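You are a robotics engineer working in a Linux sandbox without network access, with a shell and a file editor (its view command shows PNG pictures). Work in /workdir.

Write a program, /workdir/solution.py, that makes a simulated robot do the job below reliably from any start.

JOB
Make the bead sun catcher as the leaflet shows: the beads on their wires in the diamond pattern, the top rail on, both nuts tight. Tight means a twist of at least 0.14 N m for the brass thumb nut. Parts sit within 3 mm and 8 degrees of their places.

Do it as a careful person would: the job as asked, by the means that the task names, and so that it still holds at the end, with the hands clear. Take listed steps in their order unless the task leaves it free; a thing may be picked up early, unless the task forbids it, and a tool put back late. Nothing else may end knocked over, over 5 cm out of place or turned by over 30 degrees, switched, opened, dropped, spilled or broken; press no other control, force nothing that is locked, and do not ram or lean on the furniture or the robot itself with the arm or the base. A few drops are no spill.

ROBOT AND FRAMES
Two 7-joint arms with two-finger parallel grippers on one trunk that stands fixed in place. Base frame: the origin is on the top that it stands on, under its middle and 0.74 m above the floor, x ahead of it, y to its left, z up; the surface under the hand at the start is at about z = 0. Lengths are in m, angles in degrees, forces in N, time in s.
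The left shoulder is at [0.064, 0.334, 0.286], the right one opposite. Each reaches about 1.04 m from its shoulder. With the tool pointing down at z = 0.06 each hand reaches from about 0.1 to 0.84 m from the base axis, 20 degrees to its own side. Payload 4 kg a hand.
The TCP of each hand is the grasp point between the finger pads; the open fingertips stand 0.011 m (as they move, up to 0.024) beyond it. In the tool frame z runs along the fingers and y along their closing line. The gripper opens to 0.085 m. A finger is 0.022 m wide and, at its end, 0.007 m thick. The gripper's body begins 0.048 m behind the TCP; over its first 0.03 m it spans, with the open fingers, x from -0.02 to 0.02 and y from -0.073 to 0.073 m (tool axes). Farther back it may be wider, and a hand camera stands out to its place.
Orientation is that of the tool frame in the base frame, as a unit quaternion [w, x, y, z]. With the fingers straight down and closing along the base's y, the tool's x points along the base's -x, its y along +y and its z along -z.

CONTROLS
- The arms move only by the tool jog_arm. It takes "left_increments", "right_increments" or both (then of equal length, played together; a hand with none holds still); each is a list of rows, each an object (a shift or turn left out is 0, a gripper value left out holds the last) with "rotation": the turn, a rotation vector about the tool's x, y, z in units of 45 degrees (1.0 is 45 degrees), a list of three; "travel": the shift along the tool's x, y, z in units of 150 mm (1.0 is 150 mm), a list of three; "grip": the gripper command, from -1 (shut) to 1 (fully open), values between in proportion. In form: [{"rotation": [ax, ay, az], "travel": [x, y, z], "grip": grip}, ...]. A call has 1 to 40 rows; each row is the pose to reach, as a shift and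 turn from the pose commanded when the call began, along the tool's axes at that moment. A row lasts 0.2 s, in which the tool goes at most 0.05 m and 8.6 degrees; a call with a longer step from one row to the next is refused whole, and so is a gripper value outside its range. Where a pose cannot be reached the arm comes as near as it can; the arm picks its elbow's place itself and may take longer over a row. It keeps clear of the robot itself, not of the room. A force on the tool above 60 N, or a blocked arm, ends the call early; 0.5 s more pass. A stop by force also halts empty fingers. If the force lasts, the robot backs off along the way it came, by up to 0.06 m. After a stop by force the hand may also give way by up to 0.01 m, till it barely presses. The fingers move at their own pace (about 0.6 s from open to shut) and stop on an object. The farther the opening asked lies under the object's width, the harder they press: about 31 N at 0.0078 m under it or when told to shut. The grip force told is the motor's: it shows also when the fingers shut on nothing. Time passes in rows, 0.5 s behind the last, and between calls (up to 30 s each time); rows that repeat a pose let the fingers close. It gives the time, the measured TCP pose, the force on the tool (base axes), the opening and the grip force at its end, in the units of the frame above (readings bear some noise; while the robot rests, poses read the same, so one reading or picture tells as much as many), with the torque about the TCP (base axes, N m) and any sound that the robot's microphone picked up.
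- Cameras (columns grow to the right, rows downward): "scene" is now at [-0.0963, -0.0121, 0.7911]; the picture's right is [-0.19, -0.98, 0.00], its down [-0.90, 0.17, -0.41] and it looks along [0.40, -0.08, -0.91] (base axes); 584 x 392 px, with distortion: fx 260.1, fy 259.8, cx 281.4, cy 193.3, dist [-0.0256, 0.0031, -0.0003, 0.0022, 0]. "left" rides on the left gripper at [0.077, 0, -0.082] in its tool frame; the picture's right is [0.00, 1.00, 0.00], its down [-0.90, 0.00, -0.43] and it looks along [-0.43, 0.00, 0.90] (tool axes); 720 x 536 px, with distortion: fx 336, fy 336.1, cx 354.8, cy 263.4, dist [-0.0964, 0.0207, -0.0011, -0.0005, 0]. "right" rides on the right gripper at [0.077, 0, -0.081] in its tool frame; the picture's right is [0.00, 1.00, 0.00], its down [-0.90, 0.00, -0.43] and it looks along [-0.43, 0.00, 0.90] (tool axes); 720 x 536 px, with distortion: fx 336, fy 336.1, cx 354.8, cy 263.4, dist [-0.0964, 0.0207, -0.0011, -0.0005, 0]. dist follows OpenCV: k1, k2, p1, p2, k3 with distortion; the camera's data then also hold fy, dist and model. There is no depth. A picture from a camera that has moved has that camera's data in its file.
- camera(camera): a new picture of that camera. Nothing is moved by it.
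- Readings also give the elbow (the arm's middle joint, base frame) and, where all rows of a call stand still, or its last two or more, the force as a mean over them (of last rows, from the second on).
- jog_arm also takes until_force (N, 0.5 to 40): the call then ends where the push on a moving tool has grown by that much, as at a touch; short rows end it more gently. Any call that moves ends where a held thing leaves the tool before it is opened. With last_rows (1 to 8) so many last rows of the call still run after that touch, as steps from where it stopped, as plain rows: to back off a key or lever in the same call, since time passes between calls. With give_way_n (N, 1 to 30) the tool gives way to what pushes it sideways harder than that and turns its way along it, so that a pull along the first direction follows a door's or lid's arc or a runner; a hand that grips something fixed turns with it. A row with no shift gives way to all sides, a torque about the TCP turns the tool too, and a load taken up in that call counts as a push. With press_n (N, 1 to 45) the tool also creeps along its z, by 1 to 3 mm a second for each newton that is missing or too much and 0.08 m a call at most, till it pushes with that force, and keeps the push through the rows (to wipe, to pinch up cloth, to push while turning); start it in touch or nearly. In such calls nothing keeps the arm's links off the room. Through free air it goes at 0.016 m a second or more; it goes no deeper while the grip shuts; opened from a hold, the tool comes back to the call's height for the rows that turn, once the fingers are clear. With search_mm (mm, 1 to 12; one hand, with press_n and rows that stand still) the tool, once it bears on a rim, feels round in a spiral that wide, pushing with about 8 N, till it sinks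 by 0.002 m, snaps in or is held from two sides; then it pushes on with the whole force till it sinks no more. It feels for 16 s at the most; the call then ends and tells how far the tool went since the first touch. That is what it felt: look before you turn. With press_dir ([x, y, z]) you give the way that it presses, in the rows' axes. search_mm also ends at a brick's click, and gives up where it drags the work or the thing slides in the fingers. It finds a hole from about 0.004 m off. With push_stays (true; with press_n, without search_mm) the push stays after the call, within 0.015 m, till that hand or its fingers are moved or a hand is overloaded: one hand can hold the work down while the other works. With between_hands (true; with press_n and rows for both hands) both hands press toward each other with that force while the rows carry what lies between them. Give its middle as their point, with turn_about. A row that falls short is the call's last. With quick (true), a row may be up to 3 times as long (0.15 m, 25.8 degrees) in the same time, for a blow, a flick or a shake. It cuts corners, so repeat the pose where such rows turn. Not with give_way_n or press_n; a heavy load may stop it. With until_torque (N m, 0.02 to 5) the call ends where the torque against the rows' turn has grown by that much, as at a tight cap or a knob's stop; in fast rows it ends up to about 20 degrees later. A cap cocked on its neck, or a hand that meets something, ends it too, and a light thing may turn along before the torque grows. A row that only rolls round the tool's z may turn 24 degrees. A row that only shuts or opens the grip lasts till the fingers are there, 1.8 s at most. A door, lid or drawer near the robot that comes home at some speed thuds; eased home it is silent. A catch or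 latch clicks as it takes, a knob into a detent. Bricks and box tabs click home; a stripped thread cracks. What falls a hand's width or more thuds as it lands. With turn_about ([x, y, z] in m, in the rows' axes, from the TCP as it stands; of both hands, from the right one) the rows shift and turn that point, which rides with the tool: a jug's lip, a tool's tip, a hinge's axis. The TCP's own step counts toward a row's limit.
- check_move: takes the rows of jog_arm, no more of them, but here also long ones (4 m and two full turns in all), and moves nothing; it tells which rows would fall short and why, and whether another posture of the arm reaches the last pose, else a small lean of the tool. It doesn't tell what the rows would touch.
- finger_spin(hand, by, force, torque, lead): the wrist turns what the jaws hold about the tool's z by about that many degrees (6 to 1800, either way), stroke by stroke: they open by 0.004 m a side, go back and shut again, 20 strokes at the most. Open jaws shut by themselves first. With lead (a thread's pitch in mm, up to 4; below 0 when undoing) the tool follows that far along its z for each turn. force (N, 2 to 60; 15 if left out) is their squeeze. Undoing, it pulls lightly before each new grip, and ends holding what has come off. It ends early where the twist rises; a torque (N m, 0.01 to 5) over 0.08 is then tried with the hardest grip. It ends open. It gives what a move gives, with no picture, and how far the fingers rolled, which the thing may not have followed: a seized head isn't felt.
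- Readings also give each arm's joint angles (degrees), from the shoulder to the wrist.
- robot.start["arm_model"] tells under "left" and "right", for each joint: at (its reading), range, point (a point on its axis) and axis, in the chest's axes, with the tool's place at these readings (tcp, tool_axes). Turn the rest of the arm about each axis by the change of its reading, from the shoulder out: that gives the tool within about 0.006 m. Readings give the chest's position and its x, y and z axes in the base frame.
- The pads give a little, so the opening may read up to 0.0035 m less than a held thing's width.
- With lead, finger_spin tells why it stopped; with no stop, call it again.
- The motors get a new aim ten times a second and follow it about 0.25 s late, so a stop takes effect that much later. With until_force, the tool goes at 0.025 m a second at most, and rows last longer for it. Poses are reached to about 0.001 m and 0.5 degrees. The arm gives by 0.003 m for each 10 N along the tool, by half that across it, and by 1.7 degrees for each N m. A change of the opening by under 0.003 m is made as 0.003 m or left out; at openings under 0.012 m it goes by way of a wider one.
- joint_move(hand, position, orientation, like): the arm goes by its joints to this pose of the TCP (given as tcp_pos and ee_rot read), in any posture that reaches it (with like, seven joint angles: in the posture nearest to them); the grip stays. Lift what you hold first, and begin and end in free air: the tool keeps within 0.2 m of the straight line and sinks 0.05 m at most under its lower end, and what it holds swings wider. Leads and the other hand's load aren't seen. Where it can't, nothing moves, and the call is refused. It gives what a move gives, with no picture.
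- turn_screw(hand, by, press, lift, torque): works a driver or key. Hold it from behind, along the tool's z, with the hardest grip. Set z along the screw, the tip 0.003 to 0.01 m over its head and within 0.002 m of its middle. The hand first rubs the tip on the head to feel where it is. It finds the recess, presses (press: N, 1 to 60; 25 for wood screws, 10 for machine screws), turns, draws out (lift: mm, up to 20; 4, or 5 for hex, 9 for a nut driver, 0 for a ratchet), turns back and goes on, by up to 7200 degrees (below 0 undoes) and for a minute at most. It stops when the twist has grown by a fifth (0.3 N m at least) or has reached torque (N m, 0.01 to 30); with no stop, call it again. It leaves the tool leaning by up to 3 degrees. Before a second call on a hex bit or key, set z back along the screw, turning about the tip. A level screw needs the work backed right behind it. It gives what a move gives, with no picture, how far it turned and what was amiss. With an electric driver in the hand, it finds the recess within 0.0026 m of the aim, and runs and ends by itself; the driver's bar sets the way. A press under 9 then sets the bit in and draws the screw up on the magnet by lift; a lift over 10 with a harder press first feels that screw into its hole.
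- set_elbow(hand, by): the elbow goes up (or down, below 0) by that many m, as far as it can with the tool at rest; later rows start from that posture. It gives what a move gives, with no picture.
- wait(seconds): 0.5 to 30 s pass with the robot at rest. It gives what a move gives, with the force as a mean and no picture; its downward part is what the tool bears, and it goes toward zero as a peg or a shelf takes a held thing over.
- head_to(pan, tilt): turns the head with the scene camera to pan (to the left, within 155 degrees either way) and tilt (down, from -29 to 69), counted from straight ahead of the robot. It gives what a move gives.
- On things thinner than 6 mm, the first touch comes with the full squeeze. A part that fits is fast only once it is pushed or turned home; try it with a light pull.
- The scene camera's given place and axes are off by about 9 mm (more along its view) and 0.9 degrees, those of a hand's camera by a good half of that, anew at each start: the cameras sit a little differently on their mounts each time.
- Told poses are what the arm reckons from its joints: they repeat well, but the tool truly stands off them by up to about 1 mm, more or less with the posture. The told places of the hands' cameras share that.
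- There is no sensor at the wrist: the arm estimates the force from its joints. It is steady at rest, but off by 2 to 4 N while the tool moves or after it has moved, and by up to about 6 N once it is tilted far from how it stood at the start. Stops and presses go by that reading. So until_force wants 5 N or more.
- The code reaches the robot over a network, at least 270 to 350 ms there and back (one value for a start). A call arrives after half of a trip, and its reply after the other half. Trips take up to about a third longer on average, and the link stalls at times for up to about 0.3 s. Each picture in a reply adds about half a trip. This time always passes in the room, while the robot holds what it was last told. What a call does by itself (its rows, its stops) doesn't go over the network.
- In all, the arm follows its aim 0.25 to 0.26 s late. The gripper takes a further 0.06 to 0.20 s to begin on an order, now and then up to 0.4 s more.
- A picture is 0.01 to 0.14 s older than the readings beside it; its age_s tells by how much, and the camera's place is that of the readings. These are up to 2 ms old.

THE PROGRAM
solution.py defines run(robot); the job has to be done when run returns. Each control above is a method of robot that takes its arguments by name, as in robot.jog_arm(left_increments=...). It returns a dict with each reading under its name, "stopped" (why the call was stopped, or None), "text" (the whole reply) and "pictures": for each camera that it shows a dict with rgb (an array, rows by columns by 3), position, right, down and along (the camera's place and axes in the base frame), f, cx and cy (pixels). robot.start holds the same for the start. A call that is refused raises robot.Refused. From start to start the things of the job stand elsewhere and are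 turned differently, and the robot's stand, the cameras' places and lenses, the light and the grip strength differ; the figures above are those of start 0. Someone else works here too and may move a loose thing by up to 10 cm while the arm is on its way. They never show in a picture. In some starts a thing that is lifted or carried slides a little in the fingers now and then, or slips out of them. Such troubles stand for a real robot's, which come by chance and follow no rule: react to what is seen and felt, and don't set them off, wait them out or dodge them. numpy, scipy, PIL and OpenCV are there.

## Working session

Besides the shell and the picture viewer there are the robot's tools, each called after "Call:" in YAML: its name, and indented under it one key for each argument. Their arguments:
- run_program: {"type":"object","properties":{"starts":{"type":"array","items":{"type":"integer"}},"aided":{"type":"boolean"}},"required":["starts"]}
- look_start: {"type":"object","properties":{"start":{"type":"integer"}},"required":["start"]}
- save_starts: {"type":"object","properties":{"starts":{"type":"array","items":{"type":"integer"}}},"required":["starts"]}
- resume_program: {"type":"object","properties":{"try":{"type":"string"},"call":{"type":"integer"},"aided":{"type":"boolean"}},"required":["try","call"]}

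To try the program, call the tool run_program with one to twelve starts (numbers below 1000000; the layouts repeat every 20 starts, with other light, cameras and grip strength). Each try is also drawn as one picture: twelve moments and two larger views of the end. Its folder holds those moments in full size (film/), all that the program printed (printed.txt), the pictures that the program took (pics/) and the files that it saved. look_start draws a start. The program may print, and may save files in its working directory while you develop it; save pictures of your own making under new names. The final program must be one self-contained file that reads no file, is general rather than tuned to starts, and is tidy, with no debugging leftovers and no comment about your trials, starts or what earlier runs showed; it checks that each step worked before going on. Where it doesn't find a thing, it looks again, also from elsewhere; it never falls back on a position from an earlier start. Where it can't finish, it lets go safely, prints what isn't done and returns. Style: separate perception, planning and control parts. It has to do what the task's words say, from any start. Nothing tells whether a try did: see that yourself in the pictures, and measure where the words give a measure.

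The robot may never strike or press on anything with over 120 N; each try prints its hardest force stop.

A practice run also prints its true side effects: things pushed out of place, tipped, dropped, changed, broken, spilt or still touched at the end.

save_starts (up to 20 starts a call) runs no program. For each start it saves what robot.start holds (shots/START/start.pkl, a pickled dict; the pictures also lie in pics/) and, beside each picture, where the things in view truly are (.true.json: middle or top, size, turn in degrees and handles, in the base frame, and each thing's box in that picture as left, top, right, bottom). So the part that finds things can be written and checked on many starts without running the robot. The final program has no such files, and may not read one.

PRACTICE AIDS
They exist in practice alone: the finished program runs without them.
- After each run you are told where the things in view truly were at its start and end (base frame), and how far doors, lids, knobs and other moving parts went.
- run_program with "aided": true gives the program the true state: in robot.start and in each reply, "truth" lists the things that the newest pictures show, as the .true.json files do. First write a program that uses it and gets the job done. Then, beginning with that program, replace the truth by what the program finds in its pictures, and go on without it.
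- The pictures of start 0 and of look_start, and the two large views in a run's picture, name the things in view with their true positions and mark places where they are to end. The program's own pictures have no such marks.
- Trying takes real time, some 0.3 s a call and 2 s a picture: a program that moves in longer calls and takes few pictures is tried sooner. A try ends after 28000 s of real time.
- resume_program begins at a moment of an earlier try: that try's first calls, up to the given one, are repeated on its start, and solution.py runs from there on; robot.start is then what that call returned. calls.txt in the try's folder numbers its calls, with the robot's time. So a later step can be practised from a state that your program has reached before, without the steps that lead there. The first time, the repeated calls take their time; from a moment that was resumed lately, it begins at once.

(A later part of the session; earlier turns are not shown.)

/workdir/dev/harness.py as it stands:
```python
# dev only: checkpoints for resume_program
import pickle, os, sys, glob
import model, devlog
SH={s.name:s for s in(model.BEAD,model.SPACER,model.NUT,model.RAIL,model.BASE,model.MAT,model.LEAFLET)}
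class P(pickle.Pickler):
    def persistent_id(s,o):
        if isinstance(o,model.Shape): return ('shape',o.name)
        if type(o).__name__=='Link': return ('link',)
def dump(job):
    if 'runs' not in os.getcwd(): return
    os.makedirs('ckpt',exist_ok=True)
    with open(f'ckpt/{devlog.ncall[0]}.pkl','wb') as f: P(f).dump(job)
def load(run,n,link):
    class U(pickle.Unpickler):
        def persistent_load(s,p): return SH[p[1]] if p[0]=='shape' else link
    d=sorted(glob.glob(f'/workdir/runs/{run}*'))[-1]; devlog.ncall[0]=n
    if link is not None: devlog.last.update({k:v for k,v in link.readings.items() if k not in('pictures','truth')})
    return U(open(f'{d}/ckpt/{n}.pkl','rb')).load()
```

```bash
cd /workdir/dev; cat plan.py
```

```text
from world import *  # dev

# ======================================================================================
# Planning
# ======================================================================================

DOWNWARD = np.diag([1.0, -1.0, -1.0])
HOVER, STRIDE = 0.065, 0.044
TALLEST = MAT_TOP + BASE_HEIGHT + POST_LENGTH + 0.01
WIDTHS = {BEAD: 0.024, SPACER: 0.022, NUT: 0.022, RAIL: 0.028}
# how far a part has to be down its pin before it is let go
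THREADED_DEPTH = {BEAD: 0.018, SPACER: 0.03, RAIL: 0.02, NUT: 0.006}
PIN_HOVER, LET_GO = 0.015, 0.008
TILTS = (0, 10, -10, 20, -20, 30, -30, 37, -37, 45, 53, 60, 66)
# where on the pad a part may be pinched: across it, in from its tip, and what that costs
PAD_SPOTS = ((0, 0.007, 0), (0, 0.0045, 0.3), (0.003, 0.0045, 0.5), (-0.003, 0.0045, 0.5),
             (0.0065, 0.0035, 1.2), (-0.0065, 0.0035, 1.2))
# the room left beside the fingers, how much wider than the part they open, and what that costs
FITS = ((0.005, 0.014, 0), (0.0025, 0.009, 0.8), (0.001, 0.005, 2.0))


def attitude(yaw, tilt=0.0, roll=0.0):
    """Tool axes: the camera's side points to yaw and is raised by tilt; roll lifts one finger."""
    return turn(UP, yaw) @ DOWNWARD @ turn([roll, tilt, 0])


def attitude_angles(R):
    lean = np.cross(-UP, R[:, 2])
    lean *= angle_between(-UP, R[:, 2]) / max(np.linalg.norm(lean), 1e-9)
    upright = turn(-lean) @ R
    roll, tilt, _ = lean @ upright
    return np.array([heading(upright[:, 0]), tilt, roll])


def hover_over(tool, distance=HOVER):
    return tool.shifted(distance * unit(UP - tool.axis))


def alike(one, other):
    return np.linalg.norm(one.p - other.p) < 0.015 and np.trace(one.R.T @ other.R) > 1 + 2 * np.cos(np.radians(16))


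def glide(start, end, spin=None, stride=STRIDE, count=0):
    """Poses from the start to the end, a row apart; spin is the change of yaw, by default the short way."""
    angles = attitude_angles(start.R)
    change = attitude_angles(end.R) - angles
    change[0] = wrap(change[0]) if spin is None else spin
    count = max(count, 1 + int(max(np.linalg.norm(end.p - start.p) / stride, np.linalg.norm(change) / 7.6)))
    return [Pose(start.p + share * (end.p - start.p), attitude(*(angles + share * change)))
            for share in np.arange(1, count + 1) / count]


def routes(arm, start, goal, terrain, points):
    """Paths that take the points over all that stands on the table: up, across and down. The likeliest come first."""
    spin = arm.spin(start, goal)
    middle = np.r_[0.33, np.clip((start.p[1] + goal.p[1]) / 2, -0.2, 0.2), 0]
    for spin, stops in itertools.product((spin, spin - 360 * np.sign(spin)), ((start.p, goal.p), (middle, middle))):
        def across(height, stride):
            corners = [Pose([*p[:2], height], R) for p, R in zip((start.p, *stops, goal.p), (start.R, start.R, goal.R, goal.R))]
            legs = [glide(a, b, turning, stride) for a, b, turning in zip(corners, corners[1:], (0, spin, 0))]
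            return corners[:1] + [pose for leg in legs for pose in leg]

        swept = np.vstack([pose(points) for pose in across(0, 0.012)])
        height = max(0.012 - terrain.headroom(swept, 0.012), TALLEST - swept[:, 2].min(), start.p[2], goal.p[2])
        if height < 0.36 and abs(spin) < 340:
            path = across(height, STRIDE)
            yield glide(start, path[0]) + path[1:] + glide(path[-1], goal)


class Arm:
    """Kinematics of one arm: a ball shoulder, an elbow and a ball wrist."""

    def __init__(self, model, chest):
        self.at, self.limits = np.array(model["at"]), np.array(model["range"])
        self.points, self.axes = np.array(model["point"]) + chest, np.array(model["axis"])
        self.tool_at = Pose(np.array(model["tcp"]) + chest, np.array(model["tool_axes"]).T)
        self.shoulder, self.foot = self.points[1], self.points[0]
        self.side = np.sign(self.shoulder[1])
        self.lengths = np.linalg.norm(np.diff([*self.points[1::2], self.tool_at.p], axis=0), axis=1)
        R, signs = np.eye(3), []
        for axis, angle in zip(self.axes, self.at):
            signs.append(np.round((R.T @ axis)[1:].sum()))
            R = turn(axis, angle) @ R
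        self.signs, self.tool_in_wrist = np.array(signs), R.T @ self.tool_at.R
        self.swivels = self.side * np.radians([12, 25, 40, 55, -12])
        self.staging = Pose([0.42, 0.22 * self.side, 0.3], attitude(-90 * self.side))
        self.parking = Pose([0.34, 0.46 * self.side, 0.26], attitude(-45 * self.side))

    def spin(self, start, goal):
        """The change of yaw between two poses that doesn't turn the camera's side past the shoulder."""
        bearings = [heading(self.shoulder - pose.p + self.lengths[2] * pose.axis) for pose in (start, goal)]
        yaws = [(attitude_angles(pose.R)[0] - bearing) % 360 for pose, bearing in zip((start, goal), bearings)]
        return yaws[1] - yaws[0] + wrap(bearings[1] - bearings[0])

    def tool(self, joints):
        pose = Pose()
        for point, axis, change in zip(self.points, self.axes, joints - self.at):
            R = turn(axis, change)
            pose = pose @ Pose(point - R @ point, R)
        return pose @ self.tool_at

    def joints(self, tools):
        """Joint angles for each pose and each elbow swivel; None if the wrist can't get to all of them."""
        upper, lower, hand = self.lengths
        p, R = np.array([tool.p for tool in tools])[:, None], np.array([tool.R for tool in tools])[:, None]
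        to_wrist = p - hand * R[..., 2] - self.shoulder
        span, way = np.linalg.norm(to_wrist, axis=2, keepdims=True), unit(to_wrist)
        out = (upper ** 2 - lower ** 2 + span ** 2) / (2 * span)
        if np.abs(out).max() >= upper:
            return None
        above = unit(UP - way[..., 2:] * way)
        bend = np.cos(self.swivels)[:, None] * above + np.sin(self.swivels)[:, None] * cross(above, way)
        elbow = out * way + np.sqrt(upper ** 2 - out ** 2) * bend
        first, second = unit(elbow), unit(to_wrist - elbow)
        hinge = unit(cross(first, second))
        upper_R, lower_R = (np.stack([cross(hinge, z), hinge, z], -1) for z in (first, second))
        wrist_R = lower_R.swapaxes(2, 3) @ R @ self.tool_in_wrist.T
        return np.degrees(np.stack([*zyz(upper_R), np.arccos((first * second).sum(2)), *zyz(wrist_R)], -1)) * self.signs

    def posture(self, tools):
        """(strain, joint angles at the first pose) of the easiest way to take all the poses; None if there is none."""
        rows = self.joints(tools)
        if rows is None:
            return None
        room = np.minimum(rows - self.limits[:, 0], self.limits[:, 1] - rows).min(0)
        room[np.ptp(rows, axis=0) > 100] = 0
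        strain = (np.clip(1 - room / [25, 20, 25, 10, 25, 15, 40], 0, 1) ** 2).sum(1) + 0.1 * np.arange(len(room))
        strain += 0.5 * np.clip(1 - np.abs(rows[..., [1, 5]]).min(0) / 15, 0, 1).sum(1)
        strain[(room < [6, 6, 6, 2, 6, 5, 12]).any(1)] = np.inf
        best = strain.argmin()
        return (strain[best], rows[0, best]) if np.isfinite(strain[best]) else None


def zyz(R):
    return np.arctan2(R[..., 1, 2], R[..., 0, 2]), np.arccos(R[..., 2, 2].clip(-1, 1)), np.arctan2(R[..., 2, 1], -R[..., 2, 0])


@functools.cache
def hand_points(opening, travel=0.0):
    """Points on the hand in the tool frame."""
    fingers = [body.surface(0.003 if body.radius < 0.035 else 0.005) for body in finger_bodies(opening, travel)]
    rest = [body.surface(0.005 if body.radius < 0.1 else 0.012) for body in HAND_BODIES]
    return np.vstack(fingers + rest).astype(np.float32)


class Terrain:
    """The height of everything on the table, for telling whether the hand is clear of it."""

    CELL, CORNER, SIZE = 0.001, np.array([-0.1, -0.75]), (900, 1500)

    def __init__(self, world, arms, but=None):
        self.heights = np.zeros(self.SIZE, np.float32)
        for part in [world.mat] + world.things(but):
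            for body in part.shape.bodies:
                self.add(body, part.pose)
        for arm in arms:
            self.add(ARM_FOOT, Pose(arm.foot * [1, 1, 0]))
        for body in TRUNK_BODIES:
            self.add(body, Pose())
        for shift in itertools.product((0, self.CELL), repeat=2):
            cells = self.cells(world.clutter + shift)
            self.heights[cells] = np.maximum(self.heights[cells], 0.04)
        self.grown, self.spots = {}, {}

    def cells(self, points):
        return tuple(((points[:, k] - self.CORNER[k]) / self.CELL + 0.5).clip(0, self.SIZE[k] - 1).astype(int) for k in (0, 1))

    def add(self, body, pose):
        rows, columns = (slice(index.min(), index.max() + 1) for index in self.cells(pose(body.points)))
        xy = np.stack(np.mgrid[rows, columns], -1) * self.CELL + self.CORNER
        normals = body.planes[:, :3] @ pose.R.T
        rise = np.where(np.abs(normals[:, 2]) < 1e-6, 1e-6, normals[:, 2])
        limits = (normals @ pose.p - body.planes[:, 3] - xy @ normals[:, :2].T) / rise
        top, bottom = limits[..., rise > 0].min(-1), limits[..., rise < 0].max(-1)
        self.heights[rows, columns] = np.maximum(self.heights[rows, columns], np.where(top >= bottom, top, 0))

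    def headroom(self, points, margin):
        """The least height of the points over what lies within the margin beside them."""
        if margin not in self.grown:
            self.grown[margin] = cv2.dilate(self.heights, disc(round(margin / self.CELL)))
        return (points[:, 2] - self.grown[margin][self.cells(points)]).min()

    def clear(self, tools, points, margin):
        return all(self.headroom(tool(points), margin) > 0.0015 for tool in tools)

    def free_spots(self, arm):
        """Up to four places on the mat, within the arm's easy reach, with the most room around them."""
        if arm not in self.spots:
            flat = np.abs(self.heights - MAT_TOP) < 0.001
            room = cv2.distanceTransform(flat.astype(np.uint8), cv2.DIST_L2, 5)[::5, ::5] * self.CELL
            xy = np.stack(np.indices(room.shape), -1) * 5 * self.CELL + self.CORNER
            room *= (np.linalg.norm(xy - arm.shoulder[:2], axis=2) > 0.26) & (arm.side * xy[..., 1] > -0.15)
            self.spots[arm] = []
            while len(self.spots[arm]) < 4 and room.max() > 0.028:
                spot = xy[np.unravel_index(room.argmax(), room.shape)]
                self.spots[arm].append(np.r_[spot, MAT_TOP])
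                room[np.linalg.norm(xy - spot, axis=2) < 0.06] = 0
        return self.spots[arm]


class Move:
    """One part's trip: the hand, where it grips, and where it lets go (on a slot's pin, or on the mat)."""

    def __init__(self, hand, part, grasp, width, opening):
        self.hand, self.part, self.grasp, self.width, self.opening = hand, part, grasp, width, opening
        self.held = grasp.inverse() @ part.pose
        self.slot = self.release = None
        self.cost = 0.0

    def carried(self):
        """The part, where the hand is believed to hold it now."""
        return self.part.at(self.hand.pose @ self.held)


def grasps(part):
    """(cost, tool pose, width) of the ways to pinch a part."""
    width, pose = WIDTHS[part.shape], part.pose
    if part.shape is RAIL:
        upper = np.sign(pose.axis[2])
        places = [side * x for x in (0.0145, 0.0435, 0.06, 0.075, 0.09) for side in (1, -1)]
        for way, x, tilt, shallow in itertools.product((1, -1), [0] + places, (0, 12, -12, 24, -24), (0, 0.0015, 0.003)):
            R = pose.R * [way, -way * upper, -upper] @ turn([0, tilt, 0])
            depth = 0.0035 - shallow - PAD_HALF_WIDTH * np.sin(np.radians(abs(tilt)))
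            cost = abs(x) * 25 + abs(tilt) / 12 + 300 * shallow
            yield cost, Pose(pose([x, 0, 0]) - R[:, 2] * (fingertip(width) - depth), R), width
        return
    upright = abs(pose.axis[2]) > 0.97
    if part.shape is SPACER:
        places = [(0.02 * np.sign(pose.axis[2]), 0)] if upright else [(0.018, 0), (-0.018, 0), (0, 0.3)]
    else:
        places = [(0.0, 0)] if part.shape is BEAD else [(0.003, 0)] + [(0.001, 0.2)] * bool(upright and pose.axis[2] < 0)
    sides = [(yaw, width) for yaw in (range(0, 360, 10) if upright else heading(pose.axis) + np.array([0, 180]))]
    if part.shape is BEAD and not upright:
        sides += [(heading(pose.axis) + yaw, BEAD_HEIGHT + 0.003) for yaw in (90, 270)]
    for (z, extra), (yaw, width), tilt in itertools.product(places, sides, TILTS):
        R = attitude(yaw, tilt)
        for x, depth, cost in PAD_SPOTS:
            if not (x and abs(tilt) < 20 and upright):
                yield extra + cost + (tilt / 60) ** 2, Pose(pose([0, 0, z]) - R @ [x, 0, fingertip(width) - depth], R), width


def top_in_hand(shape, held):
    """The direction, in the tool frame, that has to point up when the held part goes on."""
    if shape is NUT:
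        return held.axis
    pinch = np.array([0, 0, fingertip(WIDTHS[shape])])
    if shape is SPACER and abs((pinch - held.p) @ held.axis) > 0.012:
        return held.axis * np.sign((pinch - held.p) @ held.axis)
    return -held.axis * np.sign(held.axis[2] + 1e-9)


def tilt_for(direction):
    """The tool's tilt at which a direction of the tool frame points up."""
    return np.degrees(np.arctan2(direction[0], -direction[2]))


def entry_pose(slot, base, held, R, gap):
    """The tool pose with the held part's lower end the gap above the tip of the slot's pin."""
    middle = base([slot.local.p[0], 0, slot.pin_length + slot.shape.points[:, 2].max() + gap])
    return Pose(middle - R @ held.p, R)


def squared_up(shape, R, held, base):
    """Tool axes near R with which the held part stands square to the base."""
    top = R @ top_in_hand(shape, held)
    if angle_between(top, UP) > {BEAD: 4, NUT: 4, SPACER: 0.8, RAIL: 0}[shape]:
        R = turn(unit(np.cross(top, UP) + 1e-12), angle_between(top, UP)) @ R
    if shape is RAIL:
        R = turn(UP, wrap(2 * (heading(base.R[:, 0]) - heading(R @ held.R[:, 0]))) / 2) @ R
    return R


def least_ending_cost(shape, held):
    """What letting go of a part that is held so costs at the least."""
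    top = top_in_hand(shape, held)
    return 1.5 * (tilt_for(top) / 45) ** 2 if fit_for_pin(shape, held) else 5 if abs(top[1]) < 0.3 and top[2] < 0 else 10


def fit_for_pin(shape, held):
    """Whether a part that is held so can go straight on its pin. A nut has to lie on the hand's axis."""
    top = top_in_hand(shape, held)
    if shape is NUT:
        return angle_between(top, -UP) < 7 and abs(held.p[0]) < 0.0025
    return abs(top[1]) < 0.3 and abs(tilt_for(top)) < 62


class Planner:
    """Chooses the hand, the grip and the way of letting go for the next part."""

    def __init__(self, world, hands):
        self.world, self.hands = world, hands
        self.failed = []

    def terrain(self, but=None):
        return Terrain(self.world, [hand.arm for hand in self.hands], but)

    def reach(self, hand, tool, hover):
        """(cost, joint angles) for coming down to a pose; None if the hand can't."""
        if any(hand is other and alike(pose, tool) for other, pose in self.failed):
            return None
        posture = hand.arm.posture([tool, hover, hover.shifted(0.07 * UP)])
        return posture and (posture[0] + 8 * max(0, -hand.arm.side * tool.p[1] - 0.1), posture[1])

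    def best_move(self, parts, slot):
        """The cheapest move that brings one of the parts to the slot, or nearer to being fit for it."""
        best = None
        for part in sorted(parts, key=lambda part: (-round(abs(part.pose.axis[2])), -round(part.pose.axis[2]) * (part.shape is NUT))):
            best = self.move_for(part, slot, self.hands, best.cost if best else np.inf) or best
        return best

    def move_for(self, part, slot, hands, limit=np.inf, near=None):
        """The cheapest move of the part under the limit, if wanted with a grasp near a given one."""
        terrain, endings, best = self.terrain(but=part), {}, None
        options = [(cost + least_ending_cost(part.shape, grasp.inverse() @ part.pose), cost, grasp, width)
                   for cost, grasp, width in grasps(part) if not near or alike(near, grasp)]
        for least, cost, grasp, width in sorted(options, key=lambda option: option[0]):
            if least + 0.15 >= limit * 0.85:
                break
            postures = [(hand, self.reach(hand, grasp, hover_over(grasp))) for hand in hands]
            postures = [(hand, *posture) for hand, posture in postures if posture and least + posture[0] < limit]
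            room = postures and self.room_for(terrain, grasp, width)
            for hand, strain, joints in postures if room else ():
                move = Move(hand, part, grasp, width, room[0])
                move.cost = cost + room[1] + strain + hand.effort(joints)
                if move.cost + least - cost >= limit:
                    continue
                key = hand.name, tuple(np.round(np.r_[move.held.p, top_in_hand(part.shape, move.held) / 20], 3))
                if key not in endings:
                    endings[key] = self.endings(move, slot, terrain)
                for end_cost, end_joints, release, goal in endings[key]:
                    total = move.cost + end_cost + abs(end_joints[6] - joints[6]) / 250
                    if total < limit:
                        limit, best = total, (move, release, goal)
        if not best:
            return None
        move, move.release, move.slot = best
        move.cost = limit
        return move

    @staticmethod
    def room_for(terrain, grasp, width):
        """(opening, cost) of the roomiest way to bring the fingers to a grasp; None if there is none."""
        path = [hover_over(grasp, distance) for distance in (0, 0.01, 0.025, 0.045, HOVER)]
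        found = None
        for margin, wider, cost in reversed(FITS):
            if not terrain.clear(path, hand_points(width + wider, wider), margin):
                break
            found = width + wider, cost
        return found

    def choose_ending(self, move, slot):
        """Plan anew how to let go of the part that the hand holds; False if there is no way."""
        options = self.endings(move, slot, self.terrain())
        if options:
            _, _, move.release, move.slot = min(options, key=lambda option: option[0] + move.hand.effort(option[1]))
        return bool(options)

    def endings(self, move, slot, terrain):
        """(cost, joint angles, tool pose, slot or None) of the ways to let go of the part that the move holds."""
        options = self.on_pin(move, slot, terrain) if slot and fit_for_pin(slot.shape, move.held) else []
        return options or self.on_mat(move, terrain)

    def on_pin(self, move, slot, terrain):
        tilt, base, options = tilt_for(top_in_hand(slot.shape, move.held)), self.world.base.pose, []
        for yaw in (0, 180) if slot.shape is RAIL else range(0, 360, 15):
            R = attitude(heading(base.R[:, 0]) + yaw, tilt)
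            lowest = self.lowest_release(move, slot, R, terrain)
            posture = lowest and self.reach(move.hand, lowest[0], entry_pose(slot, base, move.held, R, PIN_HOVER))
            if posture:
                options.append((lowest[1] + posture[0] + 1.5 * (tilt / 45) ** 2, posture[1], lowest[0], slot))
        return options

    def lowest_release(self, move, slot, R, terrain):
        """(tool pose, cost) of the lowest place on the pin to which a hand with the axes R can bring its part."""
        half, seat = slot.shape.points[:, 2].max(), slot.local.p[2]
        highest = slot.pin_length + half - THREADED_DEPTH[slot.shape]
        lowest = highest if slot.shape is NUT else min(seat + 0.001, highest)
        top = Pose(self.world.base.pose([slot.local.p[0], 0, highest]) - R @ move.held.p, R)
        room = terrain.headroom(top(hand_points(move.width + LET_GO, LET_GO)), 0.003) - 0.0015
        sink = min(room, highest - lowest)
        return (top.shifted(-sink * UP), 20 * (highest - sink - lowest)) if room >= 0 else None

    def on_mat(self, move, terrain):
        """Ways to put the part on a free spot of the mat: upright if that can be done, else lying."""
        shape, held = move.part.shape, move.held
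        top = top_in_hand(shape, held)
        slack = (0,) if shape in (SPACER, RAIL) else (0, 12, -12)
        ways = [(tilt_for(top) + off, 5 + abs(off) / 10) for off in slack]
        if shape is not RAIL:
            ways += [(wrap(tilt_for(top) + quarter + off), 10 + abs(off) / 10) for off in slack for quarter in (90, -90)]
        if abs(top[1]) >= 0.3:
            ways = [(0, 10)]
        points, options = hand_points(move.width + 0.012, 0.012), []
        for tilt, cost in ways:
            R = attitude(0, tilt)
            under = -((held(shape.points) @ R.T)[:, 2]).min()
            drop = max(0.0005, 0.002 - under - (points @ R.T)[:, 2].min())
            if drop > 0.005:
                continue
            for spot, yaw in itertools.product(terrain.free_spots(move.hand.arm), range(0, 360, 30)):
                R = attitude(yaw, tilt)
                release = Pose(np.r_[(spot - R @ held.p)[:2], spot[2] + under + drop], R)
                roomy = terrain.headroom(release(held(shape.skin)), 0.012) > 0 and terrain.clear([release], points, 0.005)
                posture = roomy and self.reach(move.hand, release, release.shifted(HOVER * UP))
                if posture:
                    options.append((cost + 300 * drop + posture[0], posture[1], release, None))
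            if options:
                break
        return options

    def viewpoint(self, hand, point, R):
        """A tool pose with the axes R from which the hand's camera sees the point, clear of everything."""
        tool = Pose(point - 0.11 * R[:, 2], R)
        return tool.shifted(max(0, 0.012 - self.terrain().headroom(tool(hand_points(round(hand.opening, 3))), 0.012)) * UP)
```

```bash
cd /workdir/dev; cat ctrl.py job.py
```

```text
from plan import *  # dev
import devlog  # dev

# ======================================================================================
# Control
# ======================================================================================


class Link:
    """The robot and its latest readings."""

    def __init__(self, robot):
        self.robot, self.readings = robot, robot.start

    def call(self, control, **arguments):
        reply = getattr(self.robot, control)(**arguments)
        if "left_tcp_pos" in reply:
            self.readings = reply
        devlog.call(control, arguments, reply)  # dev
        return reply

    def play(self, paths, opening=None, **guards):
        """Take each hand through its poses (paths of equal length); False if a stop ended that early."""
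        done, length = 0, len(next(iter(paths.values())))
        while done < length:
            if done and any(hand.miss(path[done - 1]) > 0.002 for hand, path in paths.items()):
                return False
            count = min(hand.rows_in_one_call(path[done:]) for hand, path in paths.items())
            rows = {f"{hand.name}_increments": hand.rows(path[done:done + count], opening) for hand, path in paths.items()}
            if self.call("jog_arm", **rows, **guards)["stopped"]:
                return False
            done += count
        return True


class Hand:
    """One arm with its gripper and its camera."""

    def __init__(self, link, name):
        self.link, self.name = link, name
        self.arm = Arm(link.readings["arm_model"][name], np.array(link.readings["chest position"]))
        self.camera = Camera(link.readings["pictures"][name])
        self.parked = False

    def reading(self, what):
        return np.array(self.link.readings[f"{self.name}_{what}"])

    @property
    def pose(self):
        return Pose(self.reading("tcp_pos"), Rotation.from_quat(np.roll(self.reading("ee_rot"), -1)).as_matrix())

    @property
    def opening(self):
        return float(self.reading("opening"))

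    def effort(self, joints):
        """What it costs to take this hand to the joint angles."""
        return 0.4 * self.parked + np.abs(joints - self.reading("joint angles")).max() / 300

    def look(self):
        picture = self.link.call("camera", camera=self.name)["pictures"][self.name]
        return View(self.camera, picture["rgb"], self.pose, self.opening)

    def rows(self, poses, opening=None):
        back = self.pose.inverse()
        grip = {} if opening is None else {"grip": float(np.clip(2 * opening / MAX_OPENING - 1, -1, 1))}
        return [{"travel": (step.p / 0.15).tolist(), **grip,
                 "rotation": (Rotation.from_matrix(step.R).as_rotvec(degrees=True) / 45).tolist()}
                for step in (back @ pose for pose in poses)]

    def rows_in_one_call(self, poses):
        far = [np.degrees(np.linalg.norm(pose_change(self.pose, pose)[3:])) > 168 for pose in poses[:40]]
        return far.index(True) if any(far) else len(far)

    def can_follow(self, poses):
        """Whether the arm can take the poses, one after the other."""
        marks = poses[::-(len(poses) // 40 + 1)][::-1]
        try:
            reply = self.link.call("check_move", **{f"{self.name}_increments": self.rows(marks)})
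        except self.link.robot.Refused:
            return False
        return f"{self.name} hand would fall short" not in reply

    def follow(self, poses, opening=None, **guards):
        return self.link.play({self: poses}, opening, **guards)

    def go(self, goal, opening=None, stride=STRIDE, **guards):
        """Go straight to the pose; False if a stop ended that early."""
        return self.follow(glide(self.pose, goal, stride=stride) + [goal], opening, **guards)

    def miss(self, goal):
        """How far the tool is from the pose; a turn counts by what it does 0.1 m away."""
        change = pose_change(self.pose, goal)
        return max(np.linalg.norm(change[:3]), 0.1 * np.linalg.norm(change[3:]))

    def settle_at(self, goal, within):
        for _ in range(2):
            if self.miss(goal) > within:
                self.go(goal)
        return self.miss(goal) < 0.0025

    def rise(self, height, opening=None):
        self.go(self.pose.shifted(height * UP), opening, stride=0.025)

    def grip(self, opening):
        self.link.call("jog_arm", **{f"{self.name}_increments": self.rows([self.pose], opening)})

    @property
    def gripping(self):
        return self.opening > 0.004 and self.reading("gripper_force") > 4

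    def spin(self, degrees, **options):
        """Turn what is between the fingers clockwise; True if the twist rose to the torque asked for."""
        return "rose" in (self.link.call("finger_spin", hand=self.name, by=degrees, **options)["stopped"] or "")

    def swing_to(self, goal):
        """Go to the pose by the joints, into an easy posture; False if that can't be done."""
        posture = self.arm.posture([goal])
        if not posture:
            return False
        try:
            self.link.call("joint_move", hand=self.name, position=goal.p.tolist(), like=posture[1].tolist(),
                           orientation=np.roll(Rotation.from_matrix(goal.R).as_quat(), 1).tolist())
        except self.link.robot.Refused:
            return False
        return True

    def travel(self, goal, terrain, load=None, opening=None, then=()):
        """Go to the pose through free air, if the arm can also take the poses that are to follow it."""
        points = hand_points(round(max(self.opening, opening or 0), 3))[::3]
        points = points if load is None else np.vstack([points, load])
        for attempt in range(2):
            for path in routes(self.arm, self.pose, goal, terrain, points):
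                if self.can_follow(path + list(then)):
                    self.parked = False
                    return self.follow(path + [goal], opening) and self.miss(goal) < 0.005
            if attempt or not self.change_posture(goal, terrain, points):
                return False

    def change_posture(self, goal, terrain, points):
        """Go up into free air and there take a posture that suits the pose."""
        high = self.arm.staging
        for R in (self.pose.R, attitude(attitude_angles(self.pose.R)[0]), high.R):
            for path in routes(self.arm, self.pose, Pose(high.p, R), terrain, points):
                if self.can_follow(path):
                    self.parked = False
                    return self.follow(path) and (self.swing_to(Pose(high.p, goal.R)) or self.swing_to(high))
        return False
from ctrl import *  # dev
import harness  # dev

# ======================================================================================
# The job
# ======================================================================================

# where the hands look from: x, y (to the hand's own side), z, yaw (inward), tilt
SURVEYS = (((0.36, 0.35, 0.22, 90, 0), (0.40, 0.20, 0.24, 0, 0), (0.30, 0.15, 0.21, 0, -15),
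            (0.33, 0.20, 0.22, 90, 15), (0.32, 0.15, 0.22, 180, 0)),
           ((0.40, 0.40, 0.19, 45, 0), (0.40, 0.27, 0.19, -20, 0), (0.41, 0.14, 0.20, -10, -10),
            (0.27, 0.14, 0.19, 10, 0), (0.33, 0.24, 0.19, 100, 20), (0.40, 0.22, 0.20, 150, -15)))
# sideways tries, in the tool's axes, when a part doesn't find its pin
NUDGES = ((0, 0, 0), (0, 0, 0), (0.0018, 0, 0), (-0.0018, 0, 0), (0, 0.0018, 0), (0, -0.0018, 0))
SEATED_TWIST, TIGHT_TWIST, FIRM_TWIST, THREAD_PITCH = 0.07, 0.17, 0.22, 1.25


class Job:
    def __init__(self, robot):
        self.link = Link(robot)
        self.hands = [Hand(self.link, name) for name in ("left", "right")]
        self.steps = assembly_steps()
        self.world = self.planner = None
        self.tight = []

    # ---- looking around

    def mirrored(self, x, y, z, yaw, tilt):
        return {hand: Pose([x, hand.arm.side * y, z], attitude(-hand.arm.side * yaw, tilt)) for hand in self.hands}

    def together(self, goals):
        count = max(len(glide(hand.pose, goal)) for hand, goal in goals.items())
        self.link.play({hand: glide(hand.pose, goal, count=count) + [goal] for hand, goal in goals.items()}, MAX_OPENING)

    def tour(self, stations):
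        views = []
        for station in stations:
            self.together(self.mirrored(*station))
            views += [hand.look() for hand in self.hands]
        return views

    def first_look(self):
        self.together(self.mirrored(0.42, 0.22, 0.3, 180, 0))
        for hand in self.hands:
            hand.swing_to(hand.arm.staging)
        views = self.tour(SURVEYS[0])
        calibrate(views)
        self.world = World(views)
        self.planner = Planner(self.world, self.hands)
        note("world", self.world.base.pose.p, self.world.base.score, [sum(p.shape is k for p in self.world.loose) for k in (BEAD, SPACER, NUT, RAIL)])  # dev
        for p in self.world.loose: note("   ", p.name, p.pose.p, p.pose.axis[2], p.score)  # dev

    def look_again(self, stations):
        for hand, goal in sorted(self.mirrored(*stations[0]).items(), key=lambda item: item[0].parked):
            hand.travel(goal, self.planner.terrain())
        self.world.survey(self.tour(stations))
        self.planner.failed.clear()
        note("survey", [sum(p.shape is k for p in self.world.loose) for k in (BEAD, SPACER, NUT, RAIL)])  # dev

    def look_over(self, hand, point):
        """Look down on a place from high enough to see what lies around it."""
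        for yaw in hand.arm.side * np.array([-90, -45, -135, 0]):
            goal = Pose([np.clip(point[0], 0.25, 0.42), point[1], 0.19], attitude(yaw))
            if hand.arm.posture([goal]) and hand.travel(goal, self.planner.terrain()):
                break
        return hand.look()

    def find_base_again(self, hand, move=None):
        """Look for a base that isn't where it was, from higher up."""
        for offset in (0, 0.07, -0.07):
            hand.go(Pose([*hand.pose.p[:2], max(hand.pose.p[2], 0.24)], hand.pose.R))
            hand.go(Pose([0.34, self.world.base.pose.p[1] + offset, 0.27], attitude(attitude_angles(hand.pose.R)[0])))
            if self.world.refind_base([hand.look()], [move.carried()] if move else []):
                return

    def make_way(self, hand):
        for other in self.hands:
            if other is not hand and not other.parked:
                other.parked = other.travel(other.arm.parking, self.planner.terrain())

    # ---- taking a part up

    def approach(self, move):
        """Go over the move's part and measure it from there; False if it isn't there or can't be reached."""
        hand, hover = move.hand, hover_over(move.grasp)
        self.make_way(hand)
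        if not hand.travel(hover, self.planner.terrain(), opening=move.opening, then=glide(hover, move.grasp)):
            self.planner.failed.append((hand, move.grasp))
            return False
        view = hand.look()
        there = self.world.sharpen(move.part, view)
        self.world.review(view, but=move.part)
        return there

    def pick(self, move):
        """Take up the move's part from where the hand hovers; False if the fingers don't get it."""
        hand, hover = move.hand, hover_over(move.grasp)
        hand.go(hover_over(move.grasp, 0.04), move.opening)
        if hand.go(move.grasp, until_force=8) and hand.settle_at(move.grasp, 0.0013):
            hand.grip(0)
            if -0.0065 < hand.opening - move.width < 0.004:
                move.held = hand.pose.inverse() @ move.part.pose
                move.held.p[1] = 0
                self.world.loose.remove(move.part)
                hand.go(hover, stride=0.02)
                return True
            hand.grip(move.opening)
        note("PICK FAILED", hand.miss(move.grasp))  # dev
        hand.go(hover, stride=0.02)
        return False

    # ---- letting go of it

    def carry(self, move, hover):
        if move.hand.travel(hover, self.planner.terrain(), move.held(move.part.shape.skin), then=glide(hover, move.release)):
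            return True
        if move.hand.gripping:
            self.planner.failed.append((move.hand, move.release))
        return False

    def aim(self, move):
        """Measure the held part and the base in one view and correct the move; False if it has to be planned anew."""
        hand, world, planned = move.hand, self.world, move.release
        view = hand.look()
        seen = world.measure_held(move.carried(), view)
        note("held", seen and ((hand.pose.inverse()(seen.pose.p) - move.held.p) * 1000, angle_between(seen.pose.axis, move.carried().pose.axis), seen.score))  # dev
        if seen:
            move.held = hand.pose.inverse() @ seen.pose
        if not world.follow_base([view], [move.carried()]):
            self.find_base_again(hand, move)
            return False
        R = squared_up(move.part.shape, planned.R, move.held, world.base.pose)
        lowest = self.planner.lowest_release(move, move.slot, R, self.planner.terrain())
        if not (lowest and fit_for_pin(move.part.shape, move.held) and alike(planned, lowest[0])):
            return False
        move.release = lowest[0]
        return True

    def lower_on_pin(self, move, nudge):
        """Lower the held part over its pin, feeling for a touch; False if it didn't go on."""
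        hand = move.hand
        shift = move.release.R @ nudge * [1, 1, 0]
        entry = entry_pose(move.slot, self.world.base.pose, move.held, move.release.R, 0.004).shifted(shift)
        release = move.release.shifted(shift)
        hand.go(entry)
        hand.settle_at(entry, 0.0009)
        inside = entry.shifted(-min(0.01, entry.p[2] - release.p[2]) * UP)
        hand.follow(glide(hand.pose, inside, stride=0.0018) + glide(inside, release, stride=0.02), until_force=6)
        sunk = entry.p[2] - hand.pose.p[2] - 0.004
        note("lowered", sunk, hand.pose.p[2] - release.p[2])  # dev
        if move.part.shape is NUT:
            return sunk > 0.0015
        return sunk > THREADED_DEPTH[move.part.shape] - 0.004

    def put_on_pin(self, move):
        hand, slot = move.hand, move.slot
        aside = 0.03 * move.release.R[:, 1] * (slot.shape is RAIL)
        hover = entry_pose(slot, self.world.base.pose, move.held, move.release.R, PIN_HOVER).shifted(aside)
        if not self.carry(move, hover):
            return
        for nudge in NUDGES:
            if not (hand.gripping and self.aim(move)):
                return
            if self.lower_on_pin(move, nudge) and hand.gripping:
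                break
            hand.rise(hover.p[2] - hand.pose.p[2])
            hand.go(hover)
        else:
            self.planner.failed.append((hand, move.release))
            return
        if slot.shape is NUT:
            self.screw_down(hand, slot)
        else:
            hand.grip(move.width + LET_GO)
        self.check_seat(hand, slot, hover.p[2])

    def check_seat(self, hand, slot, height):
        """Draw the hand back and see whether the slot's part sits in its place."""
        hand.rise(max(height - hand.pose.p[2], 0.02))
        for attempt in range(2):
            if attempt:
                view = self.look_over(hand, self.world.seated(slot).pose.p)
            else:
                goal = self.planner.viewpoint(hand, self.world.seated(slot).pose.p, hand.pose.R)
                if abs(hand.pose.axis[2]) < 0.9:
                    hand.travel(goal, self.planner.terrain())
                view = hand.look()
            self.world.follow_base([view], [self.world.seated(slot)])
            error = self.world.height_error(slot, [view])
            if error is not None and abs(error) < 0.007:
                self.world.filled.append(slot)
                return
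        note("NOT SEATED", slot.label)  # dev
        self.world.review(view)

    def put_down(self, move):
        hand, part = move.hand, move.part
        if not self.carry(move, move.release.shifted(HOVER * UP)):
            return
        seen = self.world.measure_held(move.carried(), hand.look())
        if seen:
            held, move.held = move.held, hand.pose.inverse() @ seen.pose
            note("held", (move.held.p - held.p) * 1000, angle_between(held.axis, move.held.axis), seen.score)  # dev
            if angle_between(held.axis, move.held.axis) > 8 or np.linalg.norm(held.p - move.held.p) > 0.004:
                return
        hand.go(move.release.shifted(0.012 * UP))
        hand.go(move.release, stride=0.002, until_force=6)
        part.pose = move.carried().pose
        hand.grip(move.width + 0.012)
        hand.rise(HOVER)
        if abs(hand.pose.axis[2]) < 0.9:
            hand.travel(self.planner.viewpoint(hand, part.pose.p, hand.pose.R), self.planner.terrain())
        view = hand.look()
        self.world.loose.append(part)
        self.world.sharpen(part, view)
        self.world.review(view, but=part)

    def put_back(self, move):
        hand = move.hand
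        hand.travel(hover_over(move.grasp), self.planner.terrain(), move.held(move.part.shape.skin))
        hand.go(move.grasp, until_force=6)
        hand.grip(move.opening)
        hand.go(hover_over(move.grasp), stride=0.02)
        self.world.review(hand.look())
        self.planner.failed.append((hand, move.grasp))

    def screw_down(self, hand, slot):
        """Spin the nut down its post and tighten it."""
        for _ in range(8):
            seated = hand.spin(1080, torque=SEATED_TWIST, lead=THREAD_PITCH)
            height = self.regrip_nut(hand, slot)
            note("spun", seated, height)  # dev
            if height is None or seated and height < 0.002:
                break
        if height is not None and any(hand.spin(200, torque=TIGHT_TWIST, force=60) for _ in range(3)):
            self.tight.append(slot)
        hand.spin(120, torque=FIRM_TWIST, force=60)

    def regrip_nut(self, hand, slot):
        """Centre the open fingers on the nut. Gives how far it still is above its seat, or None if it isn't there."""
        view = hand.look()
        nut = self.world.nut_on_post(slot, view)
        if not nut:
            return None
        height = nut.pose.p[2] - self.world.seated(slot).pose.p[2]
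        tips = nut.pose.p[2] - np.clip(height, 0, 0.003) - 0.004
        goal = Pose([*nut.pose.p[:2], tips + fingertip(WIDTHS[NUT])], attitude(attitude_angles(hand.pose.R)[0]))
        hand.go(goal)
        return height

    # ---- the leaflet's steps

    def carry_out(self, move, slot):
        """Take the move's part to its slot, or to the mat if it has to be gripped anew."""
        hand, part = move.hand, move.part
        note("MOVE", slot and slot.label, hand.name, part.pose.p, attitude_angles(move.grasp.R), attitude_angles(move.release.R), bool(move.slot), move.cost)  # dev
        if not self.approach(move) or slot and not slot.takes(part):
            return
        move = self.planner.move_for(part, slot, [hand], near=move.grasp)
        if not (move and self.pick(move)):
            return
        for attempt in range(8):
            if not hand.gripping or attempt and not self.planner.choose_ending(move, slot if attempt < 5 else None):
                break
            if attempt: note("REPLAN", attitude_angles(move.release.R), bool(move.slot))  # dev
            (self.put_on_pin if move.slot else self.put_down)(move)
        if hand.gripping:
            self.put_back(move)
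        elif hand.opening < 0.01:
            note("LOST", hand.pose.p)  # dev
            self.world.review(self.look_over(hand, hand.pose.p))

    def do_step(self, slots):
        """Fill the slots of one step; False if that can't be done."""
        surveys = itertools.cycle(SURVEYS[::-1])
        searches = 0
        for _ in range(8 + 4 * len(slots)):
            harness.dump(self)  # dev
            waiting = [slot for slot in slots if slot not in self.world.filled]
            if not waiting:
                return True
            moves = ((self.planner.best_move(self.world.spare(slot), slot), slot) for slot in waiting)
            move, slot = next((option for option in moves if option[0]), (None, None))
            if move:
                self.carry_out(move, slot)
            elif searches < 3:
                searches += 1
                self.look_again(next(surveys))
            else:
                break
        return all(slot in self.world.filled for slot in slots)

    def work(self):
        if not self.world:  # dev
          self.first_look()  # dev
        for step in self.steps:
            if not self.do_step(step):
                break
        self.make_way(None)
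        missing = [slot.label for step in self.steps for slot in step if slot not in self.world.filled]
        loose = [slot.label for slot in self.steps[-1] if slot not in self.tight]
        print("missing", missing, "loose", loose)
```

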